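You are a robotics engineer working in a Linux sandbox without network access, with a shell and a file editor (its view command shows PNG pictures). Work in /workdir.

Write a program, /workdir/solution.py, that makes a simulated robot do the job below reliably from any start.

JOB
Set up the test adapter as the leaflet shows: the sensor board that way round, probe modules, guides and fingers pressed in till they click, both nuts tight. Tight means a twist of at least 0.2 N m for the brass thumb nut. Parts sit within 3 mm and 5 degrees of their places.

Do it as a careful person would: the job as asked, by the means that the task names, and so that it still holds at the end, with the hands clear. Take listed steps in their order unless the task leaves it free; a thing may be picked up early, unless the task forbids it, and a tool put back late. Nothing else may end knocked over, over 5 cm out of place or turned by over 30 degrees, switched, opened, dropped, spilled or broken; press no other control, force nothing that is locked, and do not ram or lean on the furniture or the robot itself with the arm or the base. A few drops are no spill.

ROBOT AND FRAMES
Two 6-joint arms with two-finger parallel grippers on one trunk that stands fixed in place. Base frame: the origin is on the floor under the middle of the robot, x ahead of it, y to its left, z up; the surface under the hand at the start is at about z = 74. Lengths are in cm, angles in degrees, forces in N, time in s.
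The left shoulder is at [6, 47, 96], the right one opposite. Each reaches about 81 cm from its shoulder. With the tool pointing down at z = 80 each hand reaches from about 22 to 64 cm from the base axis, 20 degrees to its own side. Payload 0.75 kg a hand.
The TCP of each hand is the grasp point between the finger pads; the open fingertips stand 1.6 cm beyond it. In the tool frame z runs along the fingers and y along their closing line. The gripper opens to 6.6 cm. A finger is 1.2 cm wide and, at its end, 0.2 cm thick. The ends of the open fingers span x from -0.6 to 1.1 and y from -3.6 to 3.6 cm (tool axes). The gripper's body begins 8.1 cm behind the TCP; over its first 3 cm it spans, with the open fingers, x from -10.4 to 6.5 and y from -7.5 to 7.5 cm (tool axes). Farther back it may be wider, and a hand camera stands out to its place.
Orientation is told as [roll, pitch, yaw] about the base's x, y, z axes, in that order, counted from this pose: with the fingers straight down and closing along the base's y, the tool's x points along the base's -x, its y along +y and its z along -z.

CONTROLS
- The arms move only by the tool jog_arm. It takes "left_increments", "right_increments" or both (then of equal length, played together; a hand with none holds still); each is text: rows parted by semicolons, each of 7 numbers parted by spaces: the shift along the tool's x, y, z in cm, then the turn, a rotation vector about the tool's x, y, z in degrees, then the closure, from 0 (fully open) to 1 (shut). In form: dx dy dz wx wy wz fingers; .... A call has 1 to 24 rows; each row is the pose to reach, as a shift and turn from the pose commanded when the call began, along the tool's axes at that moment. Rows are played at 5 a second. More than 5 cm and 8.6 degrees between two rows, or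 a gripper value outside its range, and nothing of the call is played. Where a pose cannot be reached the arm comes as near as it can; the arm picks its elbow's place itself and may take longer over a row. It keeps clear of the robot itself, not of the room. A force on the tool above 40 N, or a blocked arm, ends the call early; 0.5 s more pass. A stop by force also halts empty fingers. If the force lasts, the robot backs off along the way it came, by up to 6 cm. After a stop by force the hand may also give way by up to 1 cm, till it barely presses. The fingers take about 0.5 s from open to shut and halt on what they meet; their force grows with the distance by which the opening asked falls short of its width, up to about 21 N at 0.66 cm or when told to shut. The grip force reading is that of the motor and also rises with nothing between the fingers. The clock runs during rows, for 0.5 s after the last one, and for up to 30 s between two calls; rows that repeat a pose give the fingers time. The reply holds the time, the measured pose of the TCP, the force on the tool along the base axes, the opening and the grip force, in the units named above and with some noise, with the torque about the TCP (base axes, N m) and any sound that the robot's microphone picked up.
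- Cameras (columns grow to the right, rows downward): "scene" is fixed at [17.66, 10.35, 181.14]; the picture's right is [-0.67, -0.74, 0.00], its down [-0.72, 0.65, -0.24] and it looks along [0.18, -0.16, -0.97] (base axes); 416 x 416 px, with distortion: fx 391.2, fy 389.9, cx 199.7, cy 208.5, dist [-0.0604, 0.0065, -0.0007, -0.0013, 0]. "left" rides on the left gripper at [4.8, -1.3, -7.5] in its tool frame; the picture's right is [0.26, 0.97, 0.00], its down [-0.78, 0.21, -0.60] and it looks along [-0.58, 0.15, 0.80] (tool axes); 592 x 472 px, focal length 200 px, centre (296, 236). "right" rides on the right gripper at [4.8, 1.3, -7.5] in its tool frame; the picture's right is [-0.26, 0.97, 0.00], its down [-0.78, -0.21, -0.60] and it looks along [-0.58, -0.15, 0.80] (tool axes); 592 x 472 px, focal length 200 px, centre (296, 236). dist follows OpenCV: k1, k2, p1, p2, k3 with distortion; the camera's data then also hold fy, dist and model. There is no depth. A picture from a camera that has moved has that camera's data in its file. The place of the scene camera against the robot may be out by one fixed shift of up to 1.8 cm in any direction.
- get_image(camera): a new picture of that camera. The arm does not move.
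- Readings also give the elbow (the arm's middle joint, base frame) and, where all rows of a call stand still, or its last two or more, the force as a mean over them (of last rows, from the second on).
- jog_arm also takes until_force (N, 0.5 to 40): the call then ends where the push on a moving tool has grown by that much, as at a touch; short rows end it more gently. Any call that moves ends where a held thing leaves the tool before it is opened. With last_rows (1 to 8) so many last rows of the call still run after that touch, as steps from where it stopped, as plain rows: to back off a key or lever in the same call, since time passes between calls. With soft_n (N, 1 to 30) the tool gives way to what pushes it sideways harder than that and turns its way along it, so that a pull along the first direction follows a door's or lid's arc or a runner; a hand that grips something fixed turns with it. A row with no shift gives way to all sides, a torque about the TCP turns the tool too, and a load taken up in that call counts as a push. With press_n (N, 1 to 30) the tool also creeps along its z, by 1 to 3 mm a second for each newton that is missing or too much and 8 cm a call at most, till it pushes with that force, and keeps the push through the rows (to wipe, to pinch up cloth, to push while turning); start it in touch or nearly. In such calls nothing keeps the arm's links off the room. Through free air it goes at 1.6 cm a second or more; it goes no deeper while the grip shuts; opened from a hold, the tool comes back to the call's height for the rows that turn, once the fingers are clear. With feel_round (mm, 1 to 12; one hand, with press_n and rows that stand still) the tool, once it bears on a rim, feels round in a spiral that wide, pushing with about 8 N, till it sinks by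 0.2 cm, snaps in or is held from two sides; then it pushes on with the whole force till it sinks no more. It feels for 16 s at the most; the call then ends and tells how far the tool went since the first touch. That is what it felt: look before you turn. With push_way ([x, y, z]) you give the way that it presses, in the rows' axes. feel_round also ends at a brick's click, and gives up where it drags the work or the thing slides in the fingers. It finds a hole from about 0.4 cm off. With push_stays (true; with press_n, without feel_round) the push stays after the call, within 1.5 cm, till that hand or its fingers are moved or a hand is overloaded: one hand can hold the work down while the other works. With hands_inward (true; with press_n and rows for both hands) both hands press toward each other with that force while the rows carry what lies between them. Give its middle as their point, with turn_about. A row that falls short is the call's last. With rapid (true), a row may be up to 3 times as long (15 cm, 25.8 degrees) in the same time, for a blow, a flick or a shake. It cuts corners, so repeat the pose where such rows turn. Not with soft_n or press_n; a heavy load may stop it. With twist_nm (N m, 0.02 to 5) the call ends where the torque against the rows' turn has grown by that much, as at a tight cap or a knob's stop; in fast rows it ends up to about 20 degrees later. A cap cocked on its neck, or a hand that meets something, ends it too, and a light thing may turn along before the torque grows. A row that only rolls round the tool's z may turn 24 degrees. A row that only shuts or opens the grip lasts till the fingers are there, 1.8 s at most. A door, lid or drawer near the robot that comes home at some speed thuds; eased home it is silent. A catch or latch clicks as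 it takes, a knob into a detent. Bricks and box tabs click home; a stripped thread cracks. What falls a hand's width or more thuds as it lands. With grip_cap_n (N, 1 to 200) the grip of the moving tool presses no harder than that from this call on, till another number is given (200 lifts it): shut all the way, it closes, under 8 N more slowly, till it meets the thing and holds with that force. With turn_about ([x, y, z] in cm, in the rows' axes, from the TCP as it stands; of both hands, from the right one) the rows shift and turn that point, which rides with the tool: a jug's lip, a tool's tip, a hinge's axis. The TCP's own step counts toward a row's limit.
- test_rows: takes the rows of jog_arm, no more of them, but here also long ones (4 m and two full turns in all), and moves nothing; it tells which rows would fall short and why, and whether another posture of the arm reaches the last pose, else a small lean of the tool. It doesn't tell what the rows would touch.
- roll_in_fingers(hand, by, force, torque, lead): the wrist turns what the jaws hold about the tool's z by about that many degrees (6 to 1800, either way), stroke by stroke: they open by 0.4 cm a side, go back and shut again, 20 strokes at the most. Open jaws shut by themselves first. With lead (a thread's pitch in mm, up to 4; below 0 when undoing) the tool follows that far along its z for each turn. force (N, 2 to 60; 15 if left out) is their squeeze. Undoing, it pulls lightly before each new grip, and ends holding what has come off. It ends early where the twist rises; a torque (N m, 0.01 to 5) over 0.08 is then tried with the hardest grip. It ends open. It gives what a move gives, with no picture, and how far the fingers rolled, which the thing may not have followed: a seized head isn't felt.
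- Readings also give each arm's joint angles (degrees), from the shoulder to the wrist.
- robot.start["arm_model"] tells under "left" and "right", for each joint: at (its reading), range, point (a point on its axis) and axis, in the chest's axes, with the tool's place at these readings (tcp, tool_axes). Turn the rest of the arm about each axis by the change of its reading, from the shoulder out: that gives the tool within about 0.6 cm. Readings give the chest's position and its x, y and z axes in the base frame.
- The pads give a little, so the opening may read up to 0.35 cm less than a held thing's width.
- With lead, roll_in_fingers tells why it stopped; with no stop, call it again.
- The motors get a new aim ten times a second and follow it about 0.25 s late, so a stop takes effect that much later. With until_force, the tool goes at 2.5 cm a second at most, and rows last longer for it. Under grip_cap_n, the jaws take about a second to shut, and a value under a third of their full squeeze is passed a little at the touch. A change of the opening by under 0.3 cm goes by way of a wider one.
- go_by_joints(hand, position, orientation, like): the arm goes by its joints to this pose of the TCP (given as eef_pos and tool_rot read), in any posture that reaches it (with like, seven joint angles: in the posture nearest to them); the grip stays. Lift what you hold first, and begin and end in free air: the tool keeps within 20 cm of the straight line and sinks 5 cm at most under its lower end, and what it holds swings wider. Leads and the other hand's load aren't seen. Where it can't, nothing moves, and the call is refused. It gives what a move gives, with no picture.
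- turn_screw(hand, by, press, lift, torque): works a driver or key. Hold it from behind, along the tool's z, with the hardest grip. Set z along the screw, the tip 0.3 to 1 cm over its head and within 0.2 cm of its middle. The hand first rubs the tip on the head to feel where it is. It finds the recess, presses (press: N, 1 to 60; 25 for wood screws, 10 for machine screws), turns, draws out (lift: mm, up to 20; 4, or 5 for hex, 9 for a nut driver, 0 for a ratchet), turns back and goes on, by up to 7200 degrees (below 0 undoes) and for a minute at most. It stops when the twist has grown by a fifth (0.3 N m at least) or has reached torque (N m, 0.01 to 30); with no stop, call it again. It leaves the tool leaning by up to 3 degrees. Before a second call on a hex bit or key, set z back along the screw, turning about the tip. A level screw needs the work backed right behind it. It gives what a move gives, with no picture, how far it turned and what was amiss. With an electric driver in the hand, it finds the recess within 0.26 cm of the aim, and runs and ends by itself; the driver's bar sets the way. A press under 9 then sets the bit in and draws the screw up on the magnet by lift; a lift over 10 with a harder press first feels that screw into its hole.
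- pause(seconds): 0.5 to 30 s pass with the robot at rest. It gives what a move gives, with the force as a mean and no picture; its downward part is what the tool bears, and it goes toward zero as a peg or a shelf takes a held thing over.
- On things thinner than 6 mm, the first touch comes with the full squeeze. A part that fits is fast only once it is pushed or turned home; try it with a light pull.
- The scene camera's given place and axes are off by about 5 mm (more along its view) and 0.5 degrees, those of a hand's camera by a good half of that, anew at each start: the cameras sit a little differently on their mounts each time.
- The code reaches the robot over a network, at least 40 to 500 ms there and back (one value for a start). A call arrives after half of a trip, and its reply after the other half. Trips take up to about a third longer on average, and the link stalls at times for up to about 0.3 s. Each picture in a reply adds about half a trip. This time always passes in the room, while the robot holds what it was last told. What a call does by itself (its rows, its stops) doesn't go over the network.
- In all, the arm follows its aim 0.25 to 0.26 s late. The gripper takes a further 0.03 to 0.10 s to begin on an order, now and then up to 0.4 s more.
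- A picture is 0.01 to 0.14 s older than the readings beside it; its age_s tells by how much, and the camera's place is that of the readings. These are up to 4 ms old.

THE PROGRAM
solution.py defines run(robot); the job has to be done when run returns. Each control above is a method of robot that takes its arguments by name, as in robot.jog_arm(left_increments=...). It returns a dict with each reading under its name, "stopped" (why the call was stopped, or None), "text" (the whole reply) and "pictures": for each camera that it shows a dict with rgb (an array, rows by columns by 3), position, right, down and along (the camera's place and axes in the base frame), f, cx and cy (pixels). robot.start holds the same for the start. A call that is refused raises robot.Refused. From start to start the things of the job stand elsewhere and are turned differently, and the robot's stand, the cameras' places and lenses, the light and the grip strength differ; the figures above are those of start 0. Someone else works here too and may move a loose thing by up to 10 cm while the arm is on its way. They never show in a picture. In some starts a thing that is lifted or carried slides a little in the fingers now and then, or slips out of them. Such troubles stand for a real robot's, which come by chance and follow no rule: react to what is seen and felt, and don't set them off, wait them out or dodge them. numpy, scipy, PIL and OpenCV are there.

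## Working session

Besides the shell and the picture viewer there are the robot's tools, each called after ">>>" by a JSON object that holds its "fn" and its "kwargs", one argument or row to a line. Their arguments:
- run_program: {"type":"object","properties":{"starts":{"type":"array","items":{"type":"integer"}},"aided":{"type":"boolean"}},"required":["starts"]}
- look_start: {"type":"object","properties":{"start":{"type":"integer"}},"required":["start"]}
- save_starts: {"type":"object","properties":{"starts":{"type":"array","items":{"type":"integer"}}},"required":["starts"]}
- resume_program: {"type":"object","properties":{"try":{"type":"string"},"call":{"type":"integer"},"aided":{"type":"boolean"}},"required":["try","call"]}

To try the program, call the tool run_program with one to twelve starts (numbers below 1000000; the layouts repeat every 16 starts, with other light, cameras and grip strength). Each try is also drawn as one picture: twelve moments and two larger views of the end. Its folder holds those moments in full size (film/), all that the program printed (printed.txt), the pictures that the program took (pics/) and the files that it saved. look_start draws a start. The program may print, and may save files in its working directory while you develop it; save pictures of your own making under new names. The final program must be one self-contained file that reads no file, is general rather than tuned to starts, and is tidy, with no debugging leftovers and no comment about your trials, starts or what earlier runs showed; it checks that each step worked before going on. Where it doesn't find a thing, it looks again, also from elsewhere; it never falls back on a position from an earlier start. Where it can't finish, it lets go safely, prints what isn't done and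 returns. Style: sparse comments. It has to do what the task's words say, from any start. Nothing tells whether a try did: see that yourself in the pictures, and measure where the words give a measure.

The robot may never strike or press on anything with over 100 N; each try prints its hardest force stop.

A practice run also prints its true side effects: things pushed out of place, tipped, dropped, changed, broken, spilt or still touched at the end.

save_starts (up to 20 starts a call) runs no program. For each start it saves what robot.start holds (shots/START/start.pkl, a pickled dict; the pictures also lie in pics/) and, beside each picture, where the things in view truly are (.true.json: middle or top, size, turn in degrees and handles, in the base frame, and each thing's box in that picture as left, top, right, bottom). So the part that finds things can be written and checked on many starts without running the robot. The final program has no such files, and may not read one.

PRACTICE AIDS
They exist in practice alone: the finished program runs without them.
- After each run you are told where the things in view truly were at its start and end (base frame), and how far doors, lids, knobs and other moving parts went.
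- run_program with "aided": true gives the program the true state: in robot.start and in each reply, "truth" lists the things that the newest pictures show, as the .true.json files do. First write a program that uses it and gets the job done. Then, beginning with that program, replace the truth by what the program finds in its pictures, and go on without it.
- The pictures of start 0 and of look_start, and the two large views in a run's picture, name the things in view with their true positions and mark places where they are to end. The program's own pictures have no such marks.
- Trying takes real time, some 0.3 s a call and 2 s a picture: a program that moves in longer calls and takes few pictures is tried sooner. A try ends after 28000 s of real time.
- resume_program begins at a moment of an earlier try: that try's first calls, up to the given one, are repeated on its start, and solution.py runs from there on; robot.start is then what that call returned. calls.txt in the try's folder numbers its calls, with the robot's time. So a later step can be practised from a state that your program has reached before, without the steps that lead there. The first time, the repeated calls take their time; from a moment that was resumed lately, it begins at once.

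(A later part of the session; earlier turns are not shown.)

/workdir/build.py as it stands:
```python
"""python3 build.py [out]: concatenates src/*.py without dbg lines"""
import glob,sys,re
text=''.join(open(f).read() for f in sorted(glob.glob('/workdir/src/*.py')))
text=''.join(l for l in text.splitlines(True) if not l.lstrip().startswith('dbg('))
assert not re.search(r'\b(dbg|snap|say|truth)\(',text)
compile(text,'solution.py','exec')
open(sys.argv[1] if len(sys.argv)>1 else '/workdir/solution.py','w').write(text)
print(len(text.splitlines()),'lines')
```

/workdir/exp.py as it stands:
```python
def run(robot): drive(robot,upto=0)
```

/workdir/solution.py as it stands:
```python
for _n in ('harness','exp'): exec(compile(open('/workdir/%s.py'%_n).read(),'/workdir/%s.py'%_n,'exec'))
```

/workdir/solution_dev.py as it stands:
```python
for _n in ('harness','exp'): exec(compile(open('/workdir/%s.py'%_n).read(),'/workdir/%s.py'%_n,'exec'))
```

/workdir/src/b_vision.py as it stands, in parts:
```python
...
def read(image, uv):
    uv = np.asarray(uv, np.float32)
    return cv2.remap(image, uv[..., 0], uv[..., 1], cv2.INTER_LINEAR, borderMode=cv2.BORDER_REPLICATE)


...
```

View /workdir/v/a.png

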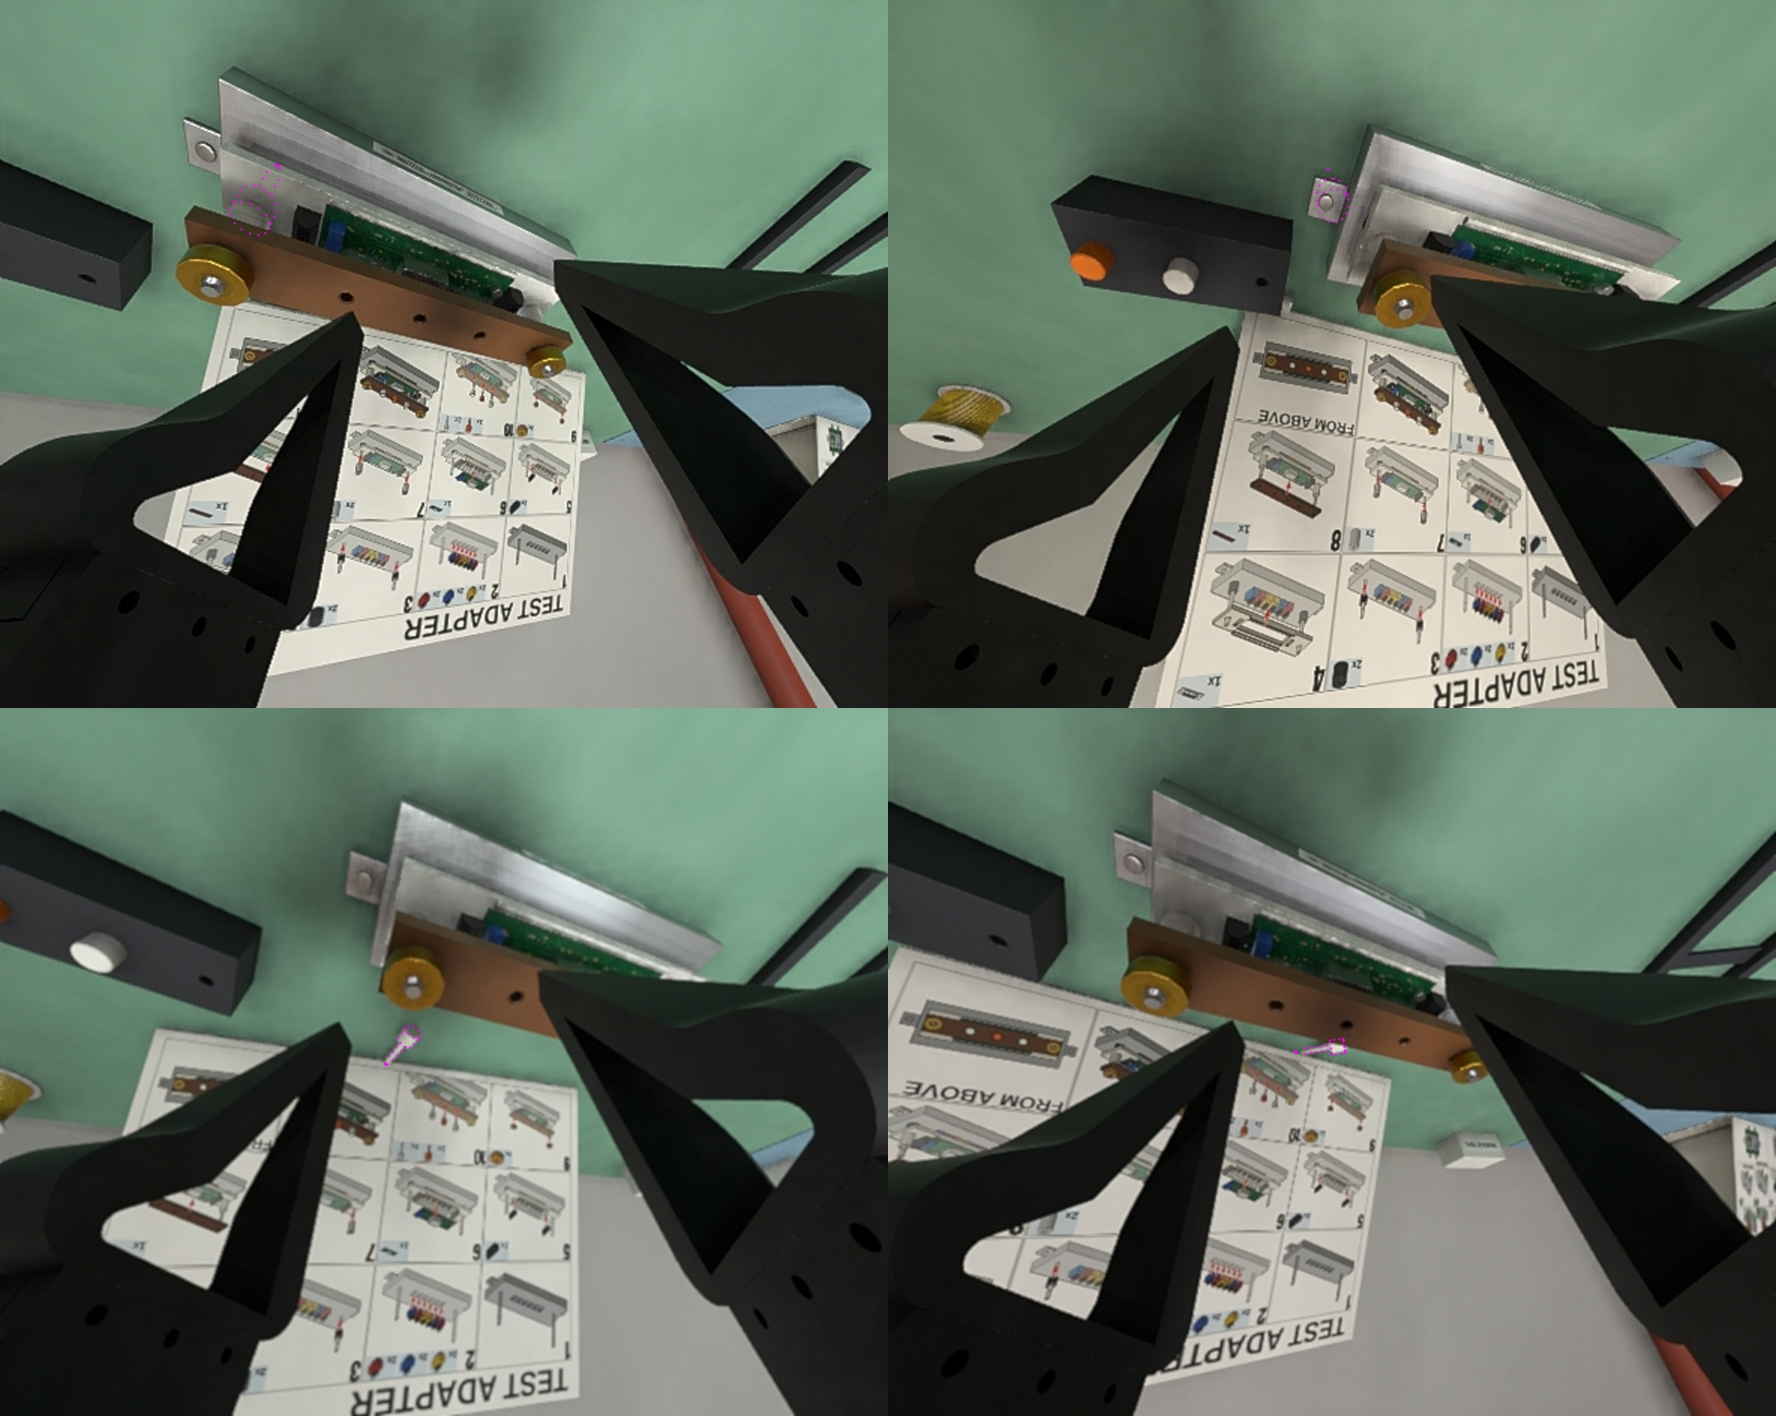

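```bash
cd /workdir && printf 'def run(robot): drive(robot)\n' > exp.py && cp solution_dev.py solution.py && python3 build.py /tmp/chk.py && python3 -c "
import ast;ast.parse(open('/tmp/chk.py').read());exec(open('/tmp/chk.py').read())"
```

```text
2304 lines
```

>>> {"fn": "run_program", "kwargs": {
  "starts": [300,301,302,303,304,305,306,307,308,309,310,311],
  "aided": true
}}

```text
start 300: the program ran to its end; ended at 2079 s after 926 calls; force stops 0; side effects: none; picture: runs/059_start300/film.png
truly, at the start (base frame, cm): white board carrier middle [38.5, 23.4, 75.8], turned -65.0 degrees; green sensor board middle [46.4, 27.2, 76.0], turned -65.0 degrees; brown bridge bar middle [53.6, 30.5, 75.7], turned -65.0 degrees; short black sleeve middle [50.4, -7.0, 74.9], turned -94.0 degrees; tall silver sleeve middle [41.5, 5.5, 75.5], turned -73.0 degrees; short black sleeve middle [50.5, 0.3, 74.9], turned -66.0 degrees; tall silver sleeve middle [39.4, -1.7, 75.5], turned -80.0 degrees; red probe module middle [35.7, -24.6, 76.1], turned -68.0 degrees; blue probe module middle [39.3, -33.5, 76.1], turned -68.0 degrees; yellow probe module middle [41.1, -22.5, 76.1], turned -68.0 degrees; yellow probe module middle [42.9, -26.9, 76.1], turned -68.0 degrees; red probe module middle [37.5, -29.1, 76.1], turned -68.0 degrees; blue probe module middle [41.0, -38.0, 76.1], turned -68.0 degrees; black board guide middle [44.6, -31.4, 75.7], turned -68.0 degrees; brass thumb nut middle [75.7, -38.5, 74.7], turned -122.0 degrees; black board guide middle [46.4, -35.8, 75.7], turned -68.0 degrees
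truly, at the end (base frame, cm): white board carrier middle [58.5, -4.2, 78.6], turned 90.0 degrees; green sensor board middle [58.5, -4.3, 79.6], turned -90.0 degrees; brown bridge bar middle [58.5, -4.2, 82.3], turned -90.0 degrees; tall silver sleeve middle [58.6, 5.3, 80.3], turned -61.0 degrees; short black sleeve middle [58.5, 5.3, 77.1], turned -55.0 degrees; tall silver sleeve middle [58.5, -13.7, 80.3], turned -134.0 degrees; black board guide middle [58.5, 2.6, 79.3], turned -90.0 degrees; brass thumb nut middle [58.5, 5.3, 83.5], turned -140.0 degrees; black board guide middle [58.5, -11.1, 79.3], turned 90.0 degrees; brass thumb nut middle [58.5, -13.7, 83.5], turned -91.0 degrees; white pressure finger middle [58.5, 0.0, 81.6], turned -114.0 degrees; white pressure finger middle [58.5, -8.4, 81.6], turned -91.0 degrees; orange pressure finger middle [58.5, -4.2, 82.4], turned -101.0 degrees; deep black tote middle [21.0, -86.9, 95.9], turned -90.0 degrees; parts holder middle [41.0, -30.3, 74.6], turned -69.0 degrees; plate rest middle [46.1, 27.0, 74.6], turned -65.0 degrees
red probe module: the red probe module has slid round in the fingers

start 301: the program ran to its end; ended at 1924 s after 896 calls; force stops 0; side effects: none; picture: runs/059_start301/film.png
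truly, at the start (base frame, cm): white board carrier middle [47.3, 30.6, 75.8], turned -94.0 degrees; green sensor board middle [56.1, 30.0, 76.0], turned -94.0 degrees; brown bridge bar middle [64.0, 29.5, 75.7], turned -94.0 degrees; short black sleeve middle [46.4, 1.1, 74.9], turned -56.0 degrees; tall silver sleeve middle [46.2, 8.4, 75.5], turned -90.0 degrees; short black sleeve middle [48.1, -3.9, 74.9], turned -117.0 degrees; tall silver sleeve middle [50.1, -12.1, 75.5], turned -126.0 degrees; red probe module middle [34.1, -28.4, 76.1], turned -55.0 degrees; blue probe module middle [39.6, -36.2, 76.1], turned -55.0 degrees; yellow probe module middle [38.8, -25.0, 76.1], turned -55.0 degrees; yellow probe module middle [41.6, -28.9, 76.1], turned -55.0 degrees; red probe module middle [36.8, -32.3, 76.1], turned -55.0 degrees; blue probe module middle [42.4, -40.1, 76.1], turned -55.0 degrees; black board guide middle [44.4, -32.8, 75.7], turned -55.0 degrees; brass thumb nut middle [63.6, -37.7, 74.7], turned -86.0 degrees; black board guide middle [47.1, -36.8, 75.7], turned -55.0 degrees
truly, at the end (base frame, cm): white board carrier middle [58.5, -4.2, 78.6], turned -90.0 degrees; green sensor board middle [58.5, -4.1, 79.6], turned -90.0 degrees; brown bridge bar middle [58.5, -4.2, 82.3], turned 90.0 degrees; tall silver sleeve middle [58.5, 5.3, 80.3], turned -78.0 degrees; black board guide middle [58.5, 2.7, 79.3], turned -91.0 degrees; brass thumb nut middle [58.5, 5.3, 83.5], turned -136.0 degrees; brass thumb nut middle [58.5, -13.7, 83.5], turned -86.0 degrees; white pressure finger middle [58.5, 0.0, 81.6], turned -54.0 degrees; white pressure finger middle [58.5, -8.4, 81.6], turned -54.0 degrees; orange pressure finger middle [58.5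, -4.2, 82.4], turned -54.0 degrees; deep black tote middle [21.0, -86.9, 95.9], turned -90.0 degrees; parts holder middle [40.6, -32.4, 74.6], turned -55.0 degrees
tall sleeve: the tall sleeve is not where it was

start 302: the program ran to its end; ended at 2107 s after 1108 calls; force stops 0; side effects: none; picture: runs/059_start302/film.png
truly, at the start (base frame, cm): white board carrier middle [42.8, 18.9, 75.8], turned -66.0 degrees; green sensor board middle [50.9, 22.4, 76.0], turned -66.0 degrees; brown bridge bar middle [58.1, 25.6, 75.7], turned -66.0 degrees; short black sleeve middle [44.1, -1.3, 74.9], turned -95.0 degrees; tall silver sleeve middle [42.6, -5.0, 75.5], turned -103.0 degrees; short black sleeve middle [49.2, -13.0, 74.9], turned -84.0 degrees; tall silver sleeve middle [47.2, -18.5, 75.5], turned -58.0 degrees; red probe module middle [36.0, -28.7, 76.1], turned -58.0 degrees; blue probe module middle [41.1, -36.8, 76.1], turned -58.0 degrees; yellow probe module middle [40.9, -25.6, 76.1], turned -58.0 degrees; yellow probe module middle [43.4, -29.6, 76.1], turned -58.0 degrees; red probe module middle [38.5, -32.7, 76.1], turned -58.0 degrees; blue probe module middle [43.6, -40.9, 76.1], turned -58.0 degrees; black board guide middle [46.0, -33.7, 75.7], turned -58.0 degrees; brass thumb nut middle [63.3, -38.0, 74.7], turned -109.0 degrees; black board guide middle [48.5, -37.8, 75.7], turned -58.0 degrees
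truly, at the end (base frame, cm): white board carrier middle [58.5, -4.2, 78.6], turned -90.0 degrees; green sensor board middle [58.5, -4.2, 79.6], turned -90.0 degrees; brown bridge bar middle [58.5, -4.2, 82.3], turned -90.0 degrees; tall silver sleeve middle [58.6, 5.3, 80.3], turned -90.0 degrees; black board guide middle [58.5, 2.6, 79.3], turned -91.0 degrees; brass thumb nut middle [58.5, -13.7, 83.5], turned -107.0 degrees; black board guide middle [58.5, -11.1, 79.3], turned -90.0 degrees; brass thumb nut middle [58.5, 5.3, 83.5], turned -137.0 degrees; white pressure finger middle [58.5, 0.0, 81.6], turned -101.0 degrees; white pressure finger middle [58.5, -8.4, 81.6], turned -76.0 degrees; orange pressure finger middle [58.5, -4.3, 82.4], turned -54.0 degrees; deep black tote middle [21.0, -86.9, 95.9], turned -90.0 degrees; parts holder middle [42.4, -33.5, 74.6], turned -58.0 degrees
red probe module: the red probe module does not go home
red probe module: the red probe module has slid round in the fingers
bar: the right arm was stopped on its way
nut: the nut has turned too far in the fingers

start 303: the program ran to its end; ended at 1892 s after 935 calls; force stops 0; side effects: none; picture: runs/059_start303/film.png
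truly, at the start (base frame, cm): white board carrier middle [40.6, 30.3, 75.8], turned -127.0 degrees; green sensor board middle [47.7, 25.1, 76.0], turned -127.0 degrees; brown bridge bar middle [54.0, 20.3, 75.7], turned -127.0 degrees; short black sleeve middle [42.7, -1.6, 74.9], turned -112.0 degrees; tall silver sleeve middle [41.9, 4.4, 75.5], turned -59.0 degrees; short black sleeve middle [46.6, -5.8, 74.9], turned -118.0 degrees; tall silver sleeve middle [50.9, -3.2, 75.5], turned -83.0 degrees; red probe module middle [47.2, -19.3, 76.1], turned -122.0 degrees; blue probe module middle [42.2, -27.4, 76.1], turned -122.0 degrees; yellow probe module middle [52.2, -22.3, 76.1], turned -122.0 degrees; yellow probe module middle [49.6, -26.4, 76.1], turned -122.0 degrees; red probe module middle [44.7, -23.3, 76.1], turned -122.0 degrees; blue probe module middle [39.7, -31.5, 76.1], turned -122.0 degrees; black board guide middle [47.1, -30.5, 75.7], turned -122.0 degrees; brass thumb nut middle [67.0, -40.6, 74.7], turned -102.0 degrees; black board guide middle [44.6, -34.6, 75.7], turned -122.0 degrees
truly, at the end (base frame, cm): white board carrier middle [58.5, -4.2, 78.6], turned -90.0 degrees; green sensor board middle [58.5, -4.2, 79.6], turned -90.0 degrees; brown bridge bar middle [58.5, -4.2, 82.3], turned 90.0 degrees; short black sleeve middle [58.5, 5.3, 77.1], turned -100.0 degrees; tall silver sleeve middle [58.6, 5.3, 80.3], turned -49.0 degrees; black board guide middle [58.5, 2.7, 79.3], turned -90.0 degrees; brass thumb nut middle [58.5, 5.3, 83.5], turned -144.0 degrees; brass thumb nut middle [58.5, -13.7, 83.5], turned -25.0 degrees; white pressure finger middle [58.5, 0.0, 81.6], turned -102.0 degrees; white pressure finger middle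 [58.5, -8.4, 81.6], turned -91.0 degrees; orange pressure finger middle [58.5, -4.2, 82.3], turned -100.0 degrees; deep black tote middle [21.0, -86.9, 95.9], turned -90.0 degrees; parts holder middle [45.8, -27.1, 74.6], turned -121.0 degrees
red probe module: the red probe module has slid round in the fingers
bar: the left arm was stopped on its way
bar: the bar needs another grip
nut: the right arm was stopped on its way

start 304: the program ran to its end; ended at 1676 s after 843 calls; force stops 0; side effects: none; picture: runs/059_start304/film.png
truly, at the start (base frame, cm): white board carrier middle [38.7, 26.1, 75.8], turned -106.0 degrees; green sensor board middle [47.1, 23.7, 76.0], turned -106.0 degrees; brown bridge bar middle [54.7, 21.5, 75.7], turned -106.0 degrees; short black sleeve middle [43.7, -11.7, 74.9], turned -129.0 degrees; tall silver sleeve middle [43.5, -0.1, 75.5], turned -101.0 degrees; short black sleeve middle [50.0, 2.5, 74.9], turned -61.0 degrees; tall silver sleeve middle [39.8, -7.6, 75.5], turned -73.0 degrees; red probe module middle [46.1, -18.8, 76.1], turned -107.0 degrees; blue probe module middle [43.3, -28.0, 76.1], turned -107.0 degrees; yellow probe module middle [51.6, -20.5, 76.1], turned -107.0 degrees; yellow probe module middle [50.3, -25.1, 76.1], turned -107.0 degrees; red probe module middle [44.7, -23.4, 76.1], turned -107.0 degrees; blue probe module middle [41.9, -32.6, 76.1], turned -107.0 degrees; black board guide middle [48.9, -29.7, 75.7], turned -107.0 degrees; brass thumb nut middle [62.6, -40.3, 74.7], turned -94.0 degrees; black board guide middle [47.5, -34.3, 75.7], turned -107.0 degrees
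truly, at the end (base frame, cm): white board carrier middle [58.5, -4.2, 78.6], turned -90.0 degrees; green sensor board middle [58.4, -4.2, 79.6], turned -90.0 degrees; brown bridge bar middle [58.5, -4.2, 82.3], turned -90.0 degrees; tall silver sleeve middle [58.5, 5.3, 80.3], turned -101.0 degrees; black board guide middle [58.5, 2.7, 79.3], turned -91.0 degrees; brass thumb nut middle [58.5, -13.7, 83.5], turned -90.0 degrees; brass thumb nut middle [58.5, 5.3, 83.5], turned -140.0 degrees; white pressure finger middle [58.5, 0.0, 81.6], turned -78.0 degrees; white pressure finger middle [58.5, -8.4, 81.6], turned -93.0 degrees; orange pressure finger middle [58.5, -4.2, 82.3], turned -72.0 degrees; deep black tote middle [21.0, -86.9, 95.9], turned -90.0 degrees; parts holder middle [46.5, -26.9, 74.6], turned -107.0 degrees

start 305: the program ran to its end; ended at 1787 s after 908 calls; force stops 0; side effects: none; picture: runs/059_start305/film.png
truly, at the start (base frame, cm): white board carrier middle [42.4, 26.4, 75.8], turned -72.0 degrees; green sensor board middle [50.8, 29.2, 76.0], turned -72.0 degrees; brown bridge bar middle [58.3, 31.7, 75.7], turned -72.0 degrees; short black sleeve middle [43.1, -0.3, 74.9], turned -94.0 degrees; tall silver sleeve middle [44.1, 4.3, 75.5], turned -103.0 degrees; short black sleeve middle [49.7, -2.2, 74.9], turned -84.0 degrees; tall silver sleeve middle [43.5, -12.8, 75.5], turned -51.0 degrees; red probe module middle [48.3, -26.5, 76.1], turned -124.0 degrees; blue probe module middle [42.9, -34.4, 76.1], turned -124.0 degrees; yellow probe module middle [53.1, -29.7, 76.1], turned -124.0 degrees; yellow probe module middle [50.4, -33.7, 76.1], turned -124.0 degrees; red probe module middle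 [45.6, -30.4, 76.1], turned -124.0 degrees; blue probe module middle [40.2, -38.3, 76.1], turned -124.0 degrees; black board guide middle [47.7, -37.7, 75.7], turned -124.0 degrees; brass thumb nut middle [64.0, -37.1, 74.7], turned -87.0 degrees; black board guide middle [45.0, -41.6, 75.7], turned -124.0 degrees
truly, at the end (base frame, cm): white board carrier middle [58.5, -4.3, 78.6], turned 90.0 degrees; green sensor board middle [58.6, -4.2, 79.6], turned -90.0 degrees; brown bridge bar middle [58.5, -4.3, 82.3], turned 90.0 degrees; tall silver sleeve middle [58.5, 5.3, 80.3], turned -115.0 degrees; black board guide middle [58.5, 2.6, 79.3], turned -90.0 degrees; brass thumb nut middle [58.5, 5.3, 83.5], turned -147.0 degrees; brass thumb nut middle [58.5, -13.7, 83.5], turned -108.0 degrees; white pressure finger middle [58.5, -0.1, 81.6], turned -92.0 degrees; white pressure finger middle [58.5, -8.5, 81.6], turned -78.0 degrees; orange pressure finger middle [58.5, -4.3, 82.4], turned -73.0 degrees; deep black tote middle [21.0, -86.9, 95.9], turned -90.0 degrees; parts holder middle [46.3, -34.4, 74.6], turned -123.0 degrees

start 306: the program ran to its end; ended at 2048 s after 932 calls; force stops 0; side effects: none; picture: runs/059_start306/film.png
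truly, at the start (base frame, cm): white board carrier middle [39.7, 23.4, 75.8], turned -61.0 degrees; green sensor board middle [47.4, 27.7, 76.0], turned -61.0 degrees; brown bridge bar middle [54.3, 31.6, 75.7], turned -61.0 degrees; short black sleeve middle [49.9, -11.7, 74.9], turned -71.0 degrees; tall silver sleeve middle [40.1, -2.9, 75.5], turned -79.0 degrees; short black sleeve middle [45.7, 6.2, 74.9], turned -89.0 degrees; tall silver sleeve middle [57.3, -20.6, 75.5], turned -90.0 degrees; red probe module middle [39.8, -21.6, 76.1], turned -111.0 degrees; blue probe module middle [36.4, -30.6, 76.1], turned -111.0 degrees; yellow probe module middle [45.2, -23.6, 76.1], turned -111.0 degrees; yellow probe module middle [43.5, -28.1, 76.1], turned -111.0 degrees; red probe module middle [38.1, -26.1, 76.1], turned -111.0 degrees; blue probe module middle [34.7, -35.0, 76.1], turned -111.0 degrees; black board guide middle [41.9, -32.6, 75.7], turned -111.0 degrees; brass thumb nut middle [55.5, -31.5, 74.7], turned -77.0 degrees; black board guide middle [40.2, -37.1, 75.7], turned -111.0 degrees
truly, at the end (base frame, cm): white board carrier middle [58.5, -4.1, 78.6], turned 90.0 degrees; green sensor board middle [58.4, -4.1, 79.6], turned -90.0 degrees; brown bridge bar middle [58.6, -4.2, 82.3], turned 90.0 degrees; tall silver sleeve middle [58.5, 5.4, 80.3], turned -89.0 degrees; black board guide middle [58.5, 2.7, 79.3], turned -91.0 degrees; brass thumb nut middle [58.5, 5.3, 83.5], turned -97.0 degrees; black board guide middle [58.5, -11.0, 79.3], turned -89.0 degrees; brass thumb nut middle [58.5, -13.7, 83.5], turned -113.0 degrees; white pressure finger middle [58.6, 0.0, 81.6], turned -67.0 degrees; white pressure finger middle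 [58.6, -8.4, 81.6], turned -77.0 degrees; orange pressure finger middle [58.5, -4.2, 82.4], turned -72.0 degrees; deep black tote middle [21.0, -86.9, 95.9], turned -90.0 degrees; parts holder middle [40.0, -29.6, 74.6], turned -110.0 degrees; plate rest middle [47.1, 27.6, 74.6], turned -61.0 degrees
tall sleeve: the tall sleeve is not where it was
nut: the nut needs another grip

start 307: the program ran to its end; ended at 2438 s after 1250 calls; force stops 0; side effects: none; picture: runs/059_start307/film.png
truly, at the start (base frame, cm): white board carrier middle [47.9, 32.5, 75.8], turned -107.0 degrees; green sensor board middle [56.3, 29.9, 76.0], turned -107.0 degrees; brown bridge bar middle [63.9, 27.6, 75.7], turned -107.0 degrees; short black sleeve middle [42.8, -10.3, 74.9], turned -90.0 degrees; tall silver sleeve middle [50.6, -0.1, 75.5], turned -89.0 degrees; short black sleeve middle [44.1, -3.5, 74.9], turned -127.0 degrees; tall silver sleeve middle [39.4, -6.0, 75.5], turned -61.0 degrees; red probe module middle [45.5, -27.3, 76.1], turned -94.0 degrees; blue probe module middle [44.8, -36.9, 76.1], turned -94.0 degrees; yellow probe module middle [51.2, -27.7, 76.1], turned -94.0 degrees; yellow probe module middle [50.9, -32.5, 76.1], turned -94.0 degrees; red probe module middle [45.1, -32.1, 76.1], turned -94.0 degrees; blue probe module middle [44.4, -41.6, 76.1], turned -94.0 degrees; black board guide middle [50.6, -37.3, 75.7], turned -94.0 degrees; brass thumb nut middle [70.6, -35.9, 74.7], turned -65.0 degrees; black board guide middle [50.2, -42.0, 75.7], turned -94.0 degrees
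truly, at the end (base frame, cm): white board carrier middle [58.5, -4.2, 78.6], turned -90.0 degrees; green sensor board middle [58.4, -4.1, 79.6], turned -90.0 degrees; brown bridge bar middle [58.6, -4.2, 82.3], turned -90.0 degrees; tall silver sleeve middle [58.5, 5.3, 80.3], turned -90.0 degrees; black board guide middle [58.5, 2.7, 79.3], turned -90.0 degrees; brass thumb nut middle [58.5, 5.3, 83.5], turned -98.0 degrees; black board guide middle [58.4, -11.0, 79.3], turned -88.0 degrees; brass thumb nut middle [58.5, -13.7, 83.5], turned -63.0 degrees; white pressure finger middle [58.6, 0.0, 81.6], turned -41.0 degrees; white pressure finger middle [58.6, -8.4, 81.6], turned -53.0 degrees; orange pressure finger middle [58.5, -4.2, 82.3], turned -54.0 degrees; deep black tote middle [21.0, -86.9, 95.9], turned -90.0 degrees; parts holder middle [47.4, -34.9, 74.6], turned -93.0 degrees
guide: the left arm was stopped on its way
guide: the guide is not on its seat
guide: the grip on the guide went wrong
guide: no grip gets at the guide
tall sleeve: the tall sleeve is not where it was

start 308: the program ran to its end; ended at 1979 s after 885 calls; force stops 0; side effects: none; picture: runs/059_start308/film.png
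truly, at the start (base frame, cm): white board carrier middle [50.3, 26.3, 75.8], turned -98.0 degrees; green sensor board middle [59.1, 25.2, 76.0], turned -98.0 degrees; brown bridge bar middle [66.9, 24.1, 75.7], turned -98.0 degrees; short black sleeve middle [46.4, 4.3, 74.9], turned -74.0 degrees; tall silver sleeve middle [57.6, 12.0, 75.5], turned -126.0 degrees; tall silver sleeve middle [43.8, -13.9, 75.5], turned -85.0 degrees; red probe module middle [41.9, -20.2, 76.1], turned -118.0 degrees; blue probe module middle [37.4, -28.6, 76.1], turned -118.0 degrees; yellow probe module middle [47.0, -23.0, 76.1], turned -118.0 degrees; yellow probe module middle [44.7, -27.2, 76.1], turned -118.0 degrees; red probe module middle [39.6, -24.4, 76.1], turned -118.0 degrees; blue probe module middle [35.1, -32.9, 76.1], turned -118.0 degrees; black board guide middle [42.5, -31.4, 75.7], turned -118.0 degrees; brass thumb nut middle [58.3, -29.0, 74.7], turned -77.0 degrees; black board guide middle [40.2, -35.6, 75.7], turned -118.0 degrees; brass thumb nut middle [63.2, -47.7, 74.7], turned -111.0 degrees
truly, at the end (base frame, cm): white board carrier middle [58.5, -4.1, 78.6], turned -90.0 degrees; green sensor board middle [58.5, -4.1, 79.6], turned -90.0 degrees; brown bridge bar middle [58.5, -4.2, 82.3], turned -90.0 degrees; tall silver sleeve middle [58.5, 5.3, 80.3], turned -137.0 degrees; black board guide middle [58.5, 2.7, 79.3], turned -90.0 degrees; brass thumb nut middle [58.5, 5.3, 83.5], turned -87.0 degrees; brass thumb nut middle [58.5, -13.7, 83.5], turned -108.0 degrees; white pressure finger middle [58.5, 0.0, 81.6], turned -92.0 degrees; white pressure finger middle [58.5, -8.4, 81.6], turned -77.0 degrees; orange pressure finger middle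 [58.5, -4.2, 82.3], turned -72.0 degrees; deep black tote middle [21.0, -86.9, 95.9], turned -90.0 degrees; parts holder middle [41.0, -28.2, 74.6], turned -118.0 degrees
tall sleeve: the tall sleeve is not where it was

start 309: the program ran to its end; ended at 1748 s after 871 calls; force stops 0; side effects: none; picture: runs/059_start309/film.png
truly, at the start (base frame, cm): white board carrier middle [42.9, 24.2, 75.8], turned -97.0 degrees; green sensor board middle [51.7, 23.2, 76.0], turned -97.0 degrees; brown bridge bar middle [59.5, 22.2, 75.7], turned -97.0 degrees; short black sleeve middle [49.5, 0.9, 74.9], turned -66.0 degrees; tall silver sleeve middle [51.5, 9.3, 75.5], turned -123.0 degrees; short black sleeve middle [45.2, -0.1, 74.9], turned -88.0 degrees; tall silver sleeve middle [46.7, -12.9, 75.5], turned -58.0 degrees; red probe module middle [43.8, -21.7, 76.1], turned -119.0 degrees; blue probe module middle [39.1, -30.1, 76.1], turned -119.0 degrees; yellow probe module middle [48.9, -24.5, 76.1], turned -119.0 degrees; yellow probe module middle [46.5, -28.7, 76.1], turned -119.0 degrees; red probe module middle [41.5, -25.9, 76.1], turned -119.0 degrees; blue probe module middle [36.8, -34.2, 76.1], turned -119.0 degrees; black board guide middle [44.2, -32.9, 75.7], turned -119.0 degrees; brass thumb nut middle [67.5, -37.2, 74.7], turned -120.0 degrees; black board guide middle [41.9, -37.1, 75.7], turned -119.0 degrees
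truly, at the end (base frame, cm): white board carrier middle [58.5, -4.2, 78.6], turned -90.0 degrees; green sensor board middle [58.5, -4.1, 79.6], turned -90.0 degrees; brown bridge bar middle [58.6, -4.2, 82.3], turned -90.0 degrees; tall silver sleeve middle [58.6, 5.3, 80.3], turned -108.0 degrees; black board guide middle [58.5, 2.7, 79.3], turned -90.0 degrees; brass thumb nut middle [58.5, 5.3, 83.5], turned 129.0 degrees; brass thumb nut middle [58.5, -13.7, 83.5], turned -57.0 degrees; white pressure finger middle [58.6, 0.0, 81.6], turned -92.0 degrees; white pressure finger middle [58.5, -8.4, 81.6], turned -72.0 degrees; orange pressure finger middle [58.5, -4.2, 82.4], turned -54.0 degrees; deep black tote middle [21.0, -86.9, 95.9], turned -90.0 degrees; parts holder middle [43.0, -29.6, 74.6], turned -119.0 degrees
nut: the right arm was stopped on its way

start 310: the program ran to its end; ended at 1837 s after 906 calls; force stops 0; side effects: none; picture: runs/059_start310/film.png
truly, at the start (base frame, cm): white board carrier middle [54.4, 28.7, 75.8], turned -88.0 degrees; green sensor board middle [63.2, 29.1, 76.0], turned -88.0 degrees; brown bridge bar middle [71.1, 29.4, 75.7], turned -88.0 degrees; short black sleeve middle [43.3, 1.5, 74.9], turned -115.0 degrees; tall silver sleeve middle [48.4, 6.7, 75.5], turned -58.0 degrees; short black sleeve middle [50.4, -2.1, 74.9], turned -51.0 degrees; tall silver sleeve middle [39.5, -4.7, 75.5], turned -86.0 degrees; red probe module middle [44.0, -22.3, 76.1], turned -73.0 degrees; blue probe module middle [46.7, -31.5, 76.1], turned -73.0 degrees; yellow probe module middle [49.5, -20.6, 76.1], turned -73.0 degrees; yellow probe module middle [50.9, -25.2, 76.1], turned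 -73.0 degrees; red probe module middle [45.3, -26.9, 76.1], turned -73.0 degrees; blue probe module middle [48.1, -36.1, 76.1], turned -73.0 degrees; black board guide middle [52.3, -29.8, 75.7], turned -73.0 degrees; brass thumb nut middle [73.4, -33.7, 74.7], turned -104.0 degrees; black board guide middle [53.6, -34.4, 75.7], turned -73.0 degrees
truly, at the end (base frame, cm): white board carrier middle [58.5, -4.2, 78.6], turned -90.0 degrees; green sensor board middle [58.5, -4.2, 79.6], turned -90.0 degrees; brown bridge bar middle [58.5, -4.2, 82.3], turned -90.0 degrees; short black sleeve middle [58.5, 5.3, 77.1], turned -103.0 degrees; tall silver sleeve middle [58.5, 5.3, 80.3], turned -56.0 degrees; black board guide middle [58.5, 2.7, 79.3], turned -91.0 degrees; brass thumb nut middle [58.5, 5.3, 83.5], turned -126.0 degrees; black board guide middle [58.5, -11.0, 79.3], turned -89.0 degrees; brass thumb nut middle [58.5, -13.7, 83.5], turned -81.0 degrees; white pressure finger middle [58.5, 0.0, 81.6], turned -102.0 degrees; white pressure finger middle [58.5, -8.4, 81.6], turned -97.0 degrees; orange pressure finger middle [58.5, -4.3, 82.3], turned -100.0 degrees; deep black tote middle [21.0, -86.9, 95.9], turned -90.0 degrees; parts holder middle [48.6, -28.8, 74.6], turned -73.0 degrees

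start 311: the program ran to its end; ended at 2015 s after 978 calls; force stops 0; side effects: none; picture: runs/059_start311/film.png
truly, at the start (base frame, cm): white board carrier middle [59.2, 24.3, 75.8], turned -57.0 degrees; green sensor board middle [66.6, 29.1, 76.0], turned -57.0 degrees; brown bridge bar middle [73.2, 33.5, 75.7], turned -57.0 degrees; short black sleeve middle [49.4, -11.5, 74.9], turned -115.0 degrees; tall silver sleeve middle [42.0, -9.0, 75.5], turned -129.0 degrees; short black sleeve middle [49.2, 5.7, 74.9], turned -91.0 degrees; tall silver sleeve middle [48.4, -18.0, 75.5], turned -55.0 degrees; red probe module middle [46.9, -23.5, 76.1], turned -127.0 degrees; blue probe module middle [41.2, -31.2, 76.1], turned -127.0 degrees; yellow probe module middle [51.6, -26.9, 76.1], turned -127.0 degrees; yellow probe module middle [48.7, -30.8, 76.1], turned -127.0 degrees; red probe module middle [44.1, -27.3, 76.1], turned -127.0 degrees; blue probe module middle [38.3, -35.0, 76.1], turned -127.0 degrees; black board guide middle [45.8, -34.6, 75.7], turned -127.0 degrees; brass thumb nut middle [58.8, -27.4, 74.7], turned -125.0 degrees; black board guide middle [43.0, -38.5, 75.7], turned -127.0 degrees
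truly, at the end (base frame, cm): white board carrier middle [58.5, -4.2, 78.6], turned -90.0 degrees; green sensor board middle [58.5, -4.2, 79.6], turned -90.0 degrees; brown bridge bar middle [58.5, -4.2, 82.3], turned -90.0 degrees; tall silver sleeve middle [58.5, 5.3, 80.3], turned -116.0 degrees; black board guide middle [58.5, 2.7, 79.3], turned 88.0 degrees; brass thumb nut middle [58.5, 5.3, 83.5], turned -60.0 degrees; black board guide middle [58.5, -11.0, 79.3], turned 90.0 degrees; brass thumb nut middle [58.5, -13.7, 83.5], turned -65.0 degrees; white pressure finger middle [58.6, 0.0, 81.6], turned -91.0 degrees; white pressure finger middle [58.5, -8.4, 81.6], turned -77.0 degrees; orange pressure finger middle [58.5, -4.3, 82.4], turned -72.0 degrees; deep black tote middle [21.0, -86.9, 95.9], turned -90.0 degrees; parts holder middle [44.8, -30.8, 74.6], turned -124.0 degrees
guide: the guide has turned too far in the fingers
nut: the right arm was stopped on its way
nut: the right arm was stopped on its way
```

```bash
cd /workdir; cat sm.sh; ./sm.sh 059; for s in 302 303 307 309 311; do echo == $s; grep -n -B4 "stopped on its way" runs/059_start$s/out.txt | cut -c1-330; done
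```

```text
#!/bin/bash
# sm.sh RUN : one line per seat, with halts
for d in runs/$1*; do echo "#### $d"; python3 - $d/out.txt <<'P'
import sys,re
cur=None;out=[]
for l in open(sys.argv[1]):
    l=re.sub(r'\s+',' ',l)
    if l.startswith('====='):
        m=re.match(r'===== (.*) \[.*attempt (\d+) call (\d+)',l); n=''.join(w[:3] for w in m.group(1).split()[:2])
        out.append('| %s@%s%s'%(n,m.group(3),'' if m.group(2)=='0' else '(retry)'))
    elif l.startswith('land'): out.append('.')
    elif l.startswith(' loosen'): out.append('LOOSE')
    elif l.startswith('level'): out.append('l')
    elif l.startswith('press'): out.append('P')
    elif 'staged' in l: out.append('S')
    elif l.startswith('salvage'): out.append('SALV')
    elif l.startswith('DROP'): out.append('DROP')
    elif l.startswith('HALT') and 'purpose' in l: pass
    elif l.startswith('HALT'): out.append('<'+l[5:].strip()+'>')
    elif '<<' in l:
        for w in ('pop','thud','40 N','out of reach','crack','blocked'):
            if w in l: out.append('!'+w)
    elif l.startswith(('STOPPED','END','REFUSED')): out.append(l)
print(' '.join(out).replace(' .','.'))
P
done
#### runs/059_start300
| redpro@65 <the red probe module has slid round in the fingers> | redpro@78(retry). | blupro@128. | yelpro@161. | yelpro@194. | redpro@223. | blupro@253. | shosle@283. | shosle@310. | car@342. l | gui@375. | gui@406 S. | senboa@446. | talsle@471. | talsle@499.. | bar@529. l P | nut@574. | nut@682. | whifin@833.. | orafin@867. | whifin@898. END calls 926 
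#### runs/059_start301
| redpro@34. | blupro@71. | yelpro@105. | yelpro@135.. | redpro@173. | blupro@202. | shosle@233. | shosle@260. | car@291. l | gui@327. | gui@359 S. | senboa@407. | talsle@427 <the tall sleeve is not where it was> | talsle@432(retry). | talsle@464. | bar@491 S. l | nut@542. | nut@659. | whifin@809. | orafin@837. | whifin@871. END calls 896 
#### runs/059_start302
| redpro@48. <the red probe module does not go home> | redpro@83(retry) <the red probe module has slid round in the fingers> | redpro@86(retry).... | blupro@180.. | yelpro@228. | yelpro@255. | redpro@289. | blupro@324. | shosle@356. | shosle@383. | car@415. l | gui@447. | gui@476 S. !pop P | senboa@532. | talsle@555. | talsle@585. | bar@615 S <the right arm was stopped on its way> | bar@646(retry). l | nut@681. | nut@815. <the nut has turned too far in the fingers> | nut@838(retry).. | whifin@1014. | orafin@1044. | whifin@1074. END calls 1108 
#### runs/059_start303
| redpro@49. <the red probe module has slid round in the fingers> | redpro@70(retry). | blupro@114. | yelpro@148. | yelpro@176. | redpro@208. | blupro@239. | shosle@266. | shosle@296. | car@326. l | gui@355. | gui@378 S. | senboa@422. | talsle@444.. | talsle@487. | bar@512 <the left arm was stopped on its way> | bar@523(retry) <the bar needs another grip> | bar@535(retry). l | nut@570 <the right arm was stopped on its way> | nut@582(retry). | nut@697. | whifin@844. | orafin@874. | whifin@903. END calls 935 
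#### runs/059_start304
| redpro@30. | blupro@59. | yelpro@93. | yelpro@118. | redpro@143. | blupro@174. | shosle@205. | shosle@230. | car@259. l | gui@288. | gui@313 S. | senboa@358. | talsle@385. | talsle@409. | bar@437 S. l | nut@487. | nut@601. | whifin@759. | orafin@783. | whifin@812. END calls 843 
#### runs/059_start305
| redpro@28. | blupro@59. | yelpro@92. | yelpro@126. | redpro@152. | blupro@182. | shosle@214. | shosle@239. | car@271. l | gui@309. | gui@335 S. | senboa@381. | talsle@408.. | talsle@449.. | bar@483 S. l | nut@536. | nut@676. | whifin@820. | orafin@846. | whifin@877. END calls 908 
#### runs/059_start306
| redpro@29. | blupro@58. | yelpro@88. | yelpro@119. | redpro@149. | blupro@179. | shosle@210. | shosle@233. | car@263. l | gui@300. | gui@329 S. | senboa@374. | talsle@399. | talsle@425 <the tall sleeve is not where it was> | talsle@430(retry). | bar@466 S. l | nut@520. | nut@661 <the nut needs another grip> | nut@667(retry). | whifin@836. | orafin@867. | whifin@900. END calls 932 
#### runs/059_start307
| redpro@27. | blupro@59. | yelpro@94. | yelpro@120. | redpro@146. | blupro@172. | shosle@201. | shosle@227. | car@255. l | gui@289. | gui@319 S <the left arm was stopped on its way> | gui@347(retry) <the guide is not on its seat> | gui@351(retry) S <the grip on the guide went wrong> | gui@455(retry) <no grip gets at the guide> | gui@543(retry) S. | senboa@684. | talsle@706 <the tall sleeve is not where it was> | talsle@711(retry). | talsle@750. | bar@774 S... l | nut@839.. | nut@986. | whifin@1153. | orafin@1187. | whifin@1221. END calls 1250 
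#### runs/059_start308
| redpro@35. | blupro@72. | yelpro@102. | yelpro@135. | redpro@167. | blupro@200. | shosle@231. | shosle@259. | car@289. l | gui@322. | gui@353 S. | senboa@394. | talsle@424 <the tall sleeve is not where it was> | talsle@429(retry). | talsle@459. | bar@492 S. l | nut@537. | nut@655. | whifin@800. | orafin@830. | whifin@856. END calls 885 
#### runs/059_start309
| redpro@29. | blupro@61. LOOSE | yelpro@107. | yelpro@139. | redpro@168. | blupro@199. | shosle@236. | shosle@262. | car@288. l | gui@319. | gui@345 S. | senboa@386. | talsle@405. | talsle@429. | bar@459. l l l | nut@496 <the right arm was stopped on its way> | nut@508(retry). | nut@632. | whifin@787. | orafin@815. | whifin@842. END calls 871 
#### runs/059_start310
| redpro@93. | blupro@128. | yelpro@163. | yelpro@188. | redpro@216. | blupro@248. | shosle@277. | shosle@306. | car@340. l | gui@372. | gui@399 S. | senboa@437. | talsle@456. | talsle@483.. | bar@518 S. l | nut@565. | nut@673. | whifin@820. | orafin@847. | whifin@875. END calls 906 
#### runs/059_start311
| redpro@51. | blupro@83. | yelpro@113. | yelpro@143. | redpro@169. | blupro@200. | shosle@232. | shosle@260. | car@286. l | gui@314. | gui@352 S <the guide has turned too far in the fingers> | gui@387(retry). | senboa@425. | talsle@447. | talsle@474. | bar@502. l | nut@531. !out of reach <the right arm was stopped on its way> | nut@654(retry) | nut@670 <the right arm was stopped on its way> | nut@682(retry) SALV. | whifin@892. | orafin@920. | whifin@951. END calls 978 
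== 302
747-sight bar share 0.93 n 110 tint 1.00 [ 0.19  0.14 -0.02  0.03 -0.    0.02] #130
748-   hover [0.04 0.03 1.88] slant 0.00 3.4
749-grip 3.55 of 3.60 [-0.16 -0.08 -0.19  0.01 -0.07 -0.02]
750-   << 646 jog_arm stopped in row 6 (right hand): the held thing left the tool; the commanded pose is now the measured one stopped in row 6 (right hand): the held thing left the tool; the commanded pose is now the measured one
751:HALT the right arm was stopped on its way
== 303
644-grip 3.54 of 3.60 [-0.03  0.05 -0.28  0.14 -0.17  0.05]
645-  held 0.70 0.70 n 96 [-0.27  0.01 -0.22  0.02 -0.25  0.23] 3.54 #123
646-go left [58.49  2.89 88.36] floor 94.0 least 1.98 wanted 1.00 66
647-   << 523 jog_arm stopped in row 22 (left hand): the held thing left the tool; the commanded pose is now the measured one stopped in row 22 (left hand): the held thing left the tool; the commanded pose is now the measured one
648:HALT the left arm was stopped on its way
--
693-   hover [-0.03  0.21  1.81] slant 0.11 3.4
694-   hover [0.01 0.08 1.8 ] slant 0.11 3.2
695-grip 2.31 of 2.50 [-0.05 -0.05 -0.21  0.21  0.19 -0.06]
696-   << 582 jog_arm stopped in row 6 (right hand): the held thing left the tool; the commanded pose is now the measured one stopped in row 6 (right hand): the held thing left the tool; the commanded pose is now the measured one
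697:HALT the right arm was stopped on its way
== 307
412-grip 3.27 of 3.39 [ 0.    0.09 -0.13 -0.05 -0.17  0.09]
413-  held 0.57 0.57 n 35 [-0.19  0.    0.01  0.23 -0.28  0.2 ] 3.27 #69
414-go left [58.34  3.26 83.4 ] floor 83.5 least 0.48 wanted 0.38 12
415-   << 347 jog_arm stopped in row 12 (left hand): the held thing left the tool; the commanded pose is now the measured one stopped in row 12 (left hand): the held thing left the tool; the commanded pose is now the measured one
416:HALT the left arm was stopped on its way
== 309
553-sight nut share 0.90 n 47 tint 0.94 [-0.01 -0.01  0.01 -0.   -0.01 -0.  ] #97
554-   hover [0.07 0.01 1.94] slant 0.10 3.0
555-grip 2.31 of 2.50 [ 0.   -0.04 -0.18 -0.23 -0.22  0.2 ]
556-   << 508 jog_arm stopped in row 6 (right hand): the held thing left the tool; the commanded pose is now the measured one stopped in row 6 (right hand): the held thing left the tool; the commanded pose is now the measured one
557:HALT the right arm was stopped on its way
== 311
671-    tw 0.19 0 2.33 [-6.0, -3.8, 2.1]
672-    tw 0.41 1 2.33 [-13.0, -10.3, 0.2]
673-    tw 0.52 2 2.37 [-13.8, -10.6, 0.5]
674-   << 654 jog_arm None right hand out of reach, approached as far as the arm can: row 1 (row 1: the arm is stretched; short by 0.0 cm and 3.0 degrees)
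675:HALT the right arm was stopped on its way
--
696-grip 2.49 of 2.50 [-0.02  0.13 -0.02  0.27  0.13 -0.2 ]
697-  held 0.84 0.84 n 47 [ 0.12  0.01 -0.02  0.    0.11 -0.  ] 2.49 #121
698-go right [57.36  5.17 88.91] floor 86.0 least 1.23 wanted 1.00 25
699-   << 682 jog_arm stopped in row 12 (right hand): the held thing left the tool; the commanded pose is now the measured one stopped in row 12 (right hand): the held thing left the tool; the commanded pose is now the measured one
700:HALT the right arm was stopped on its way
```

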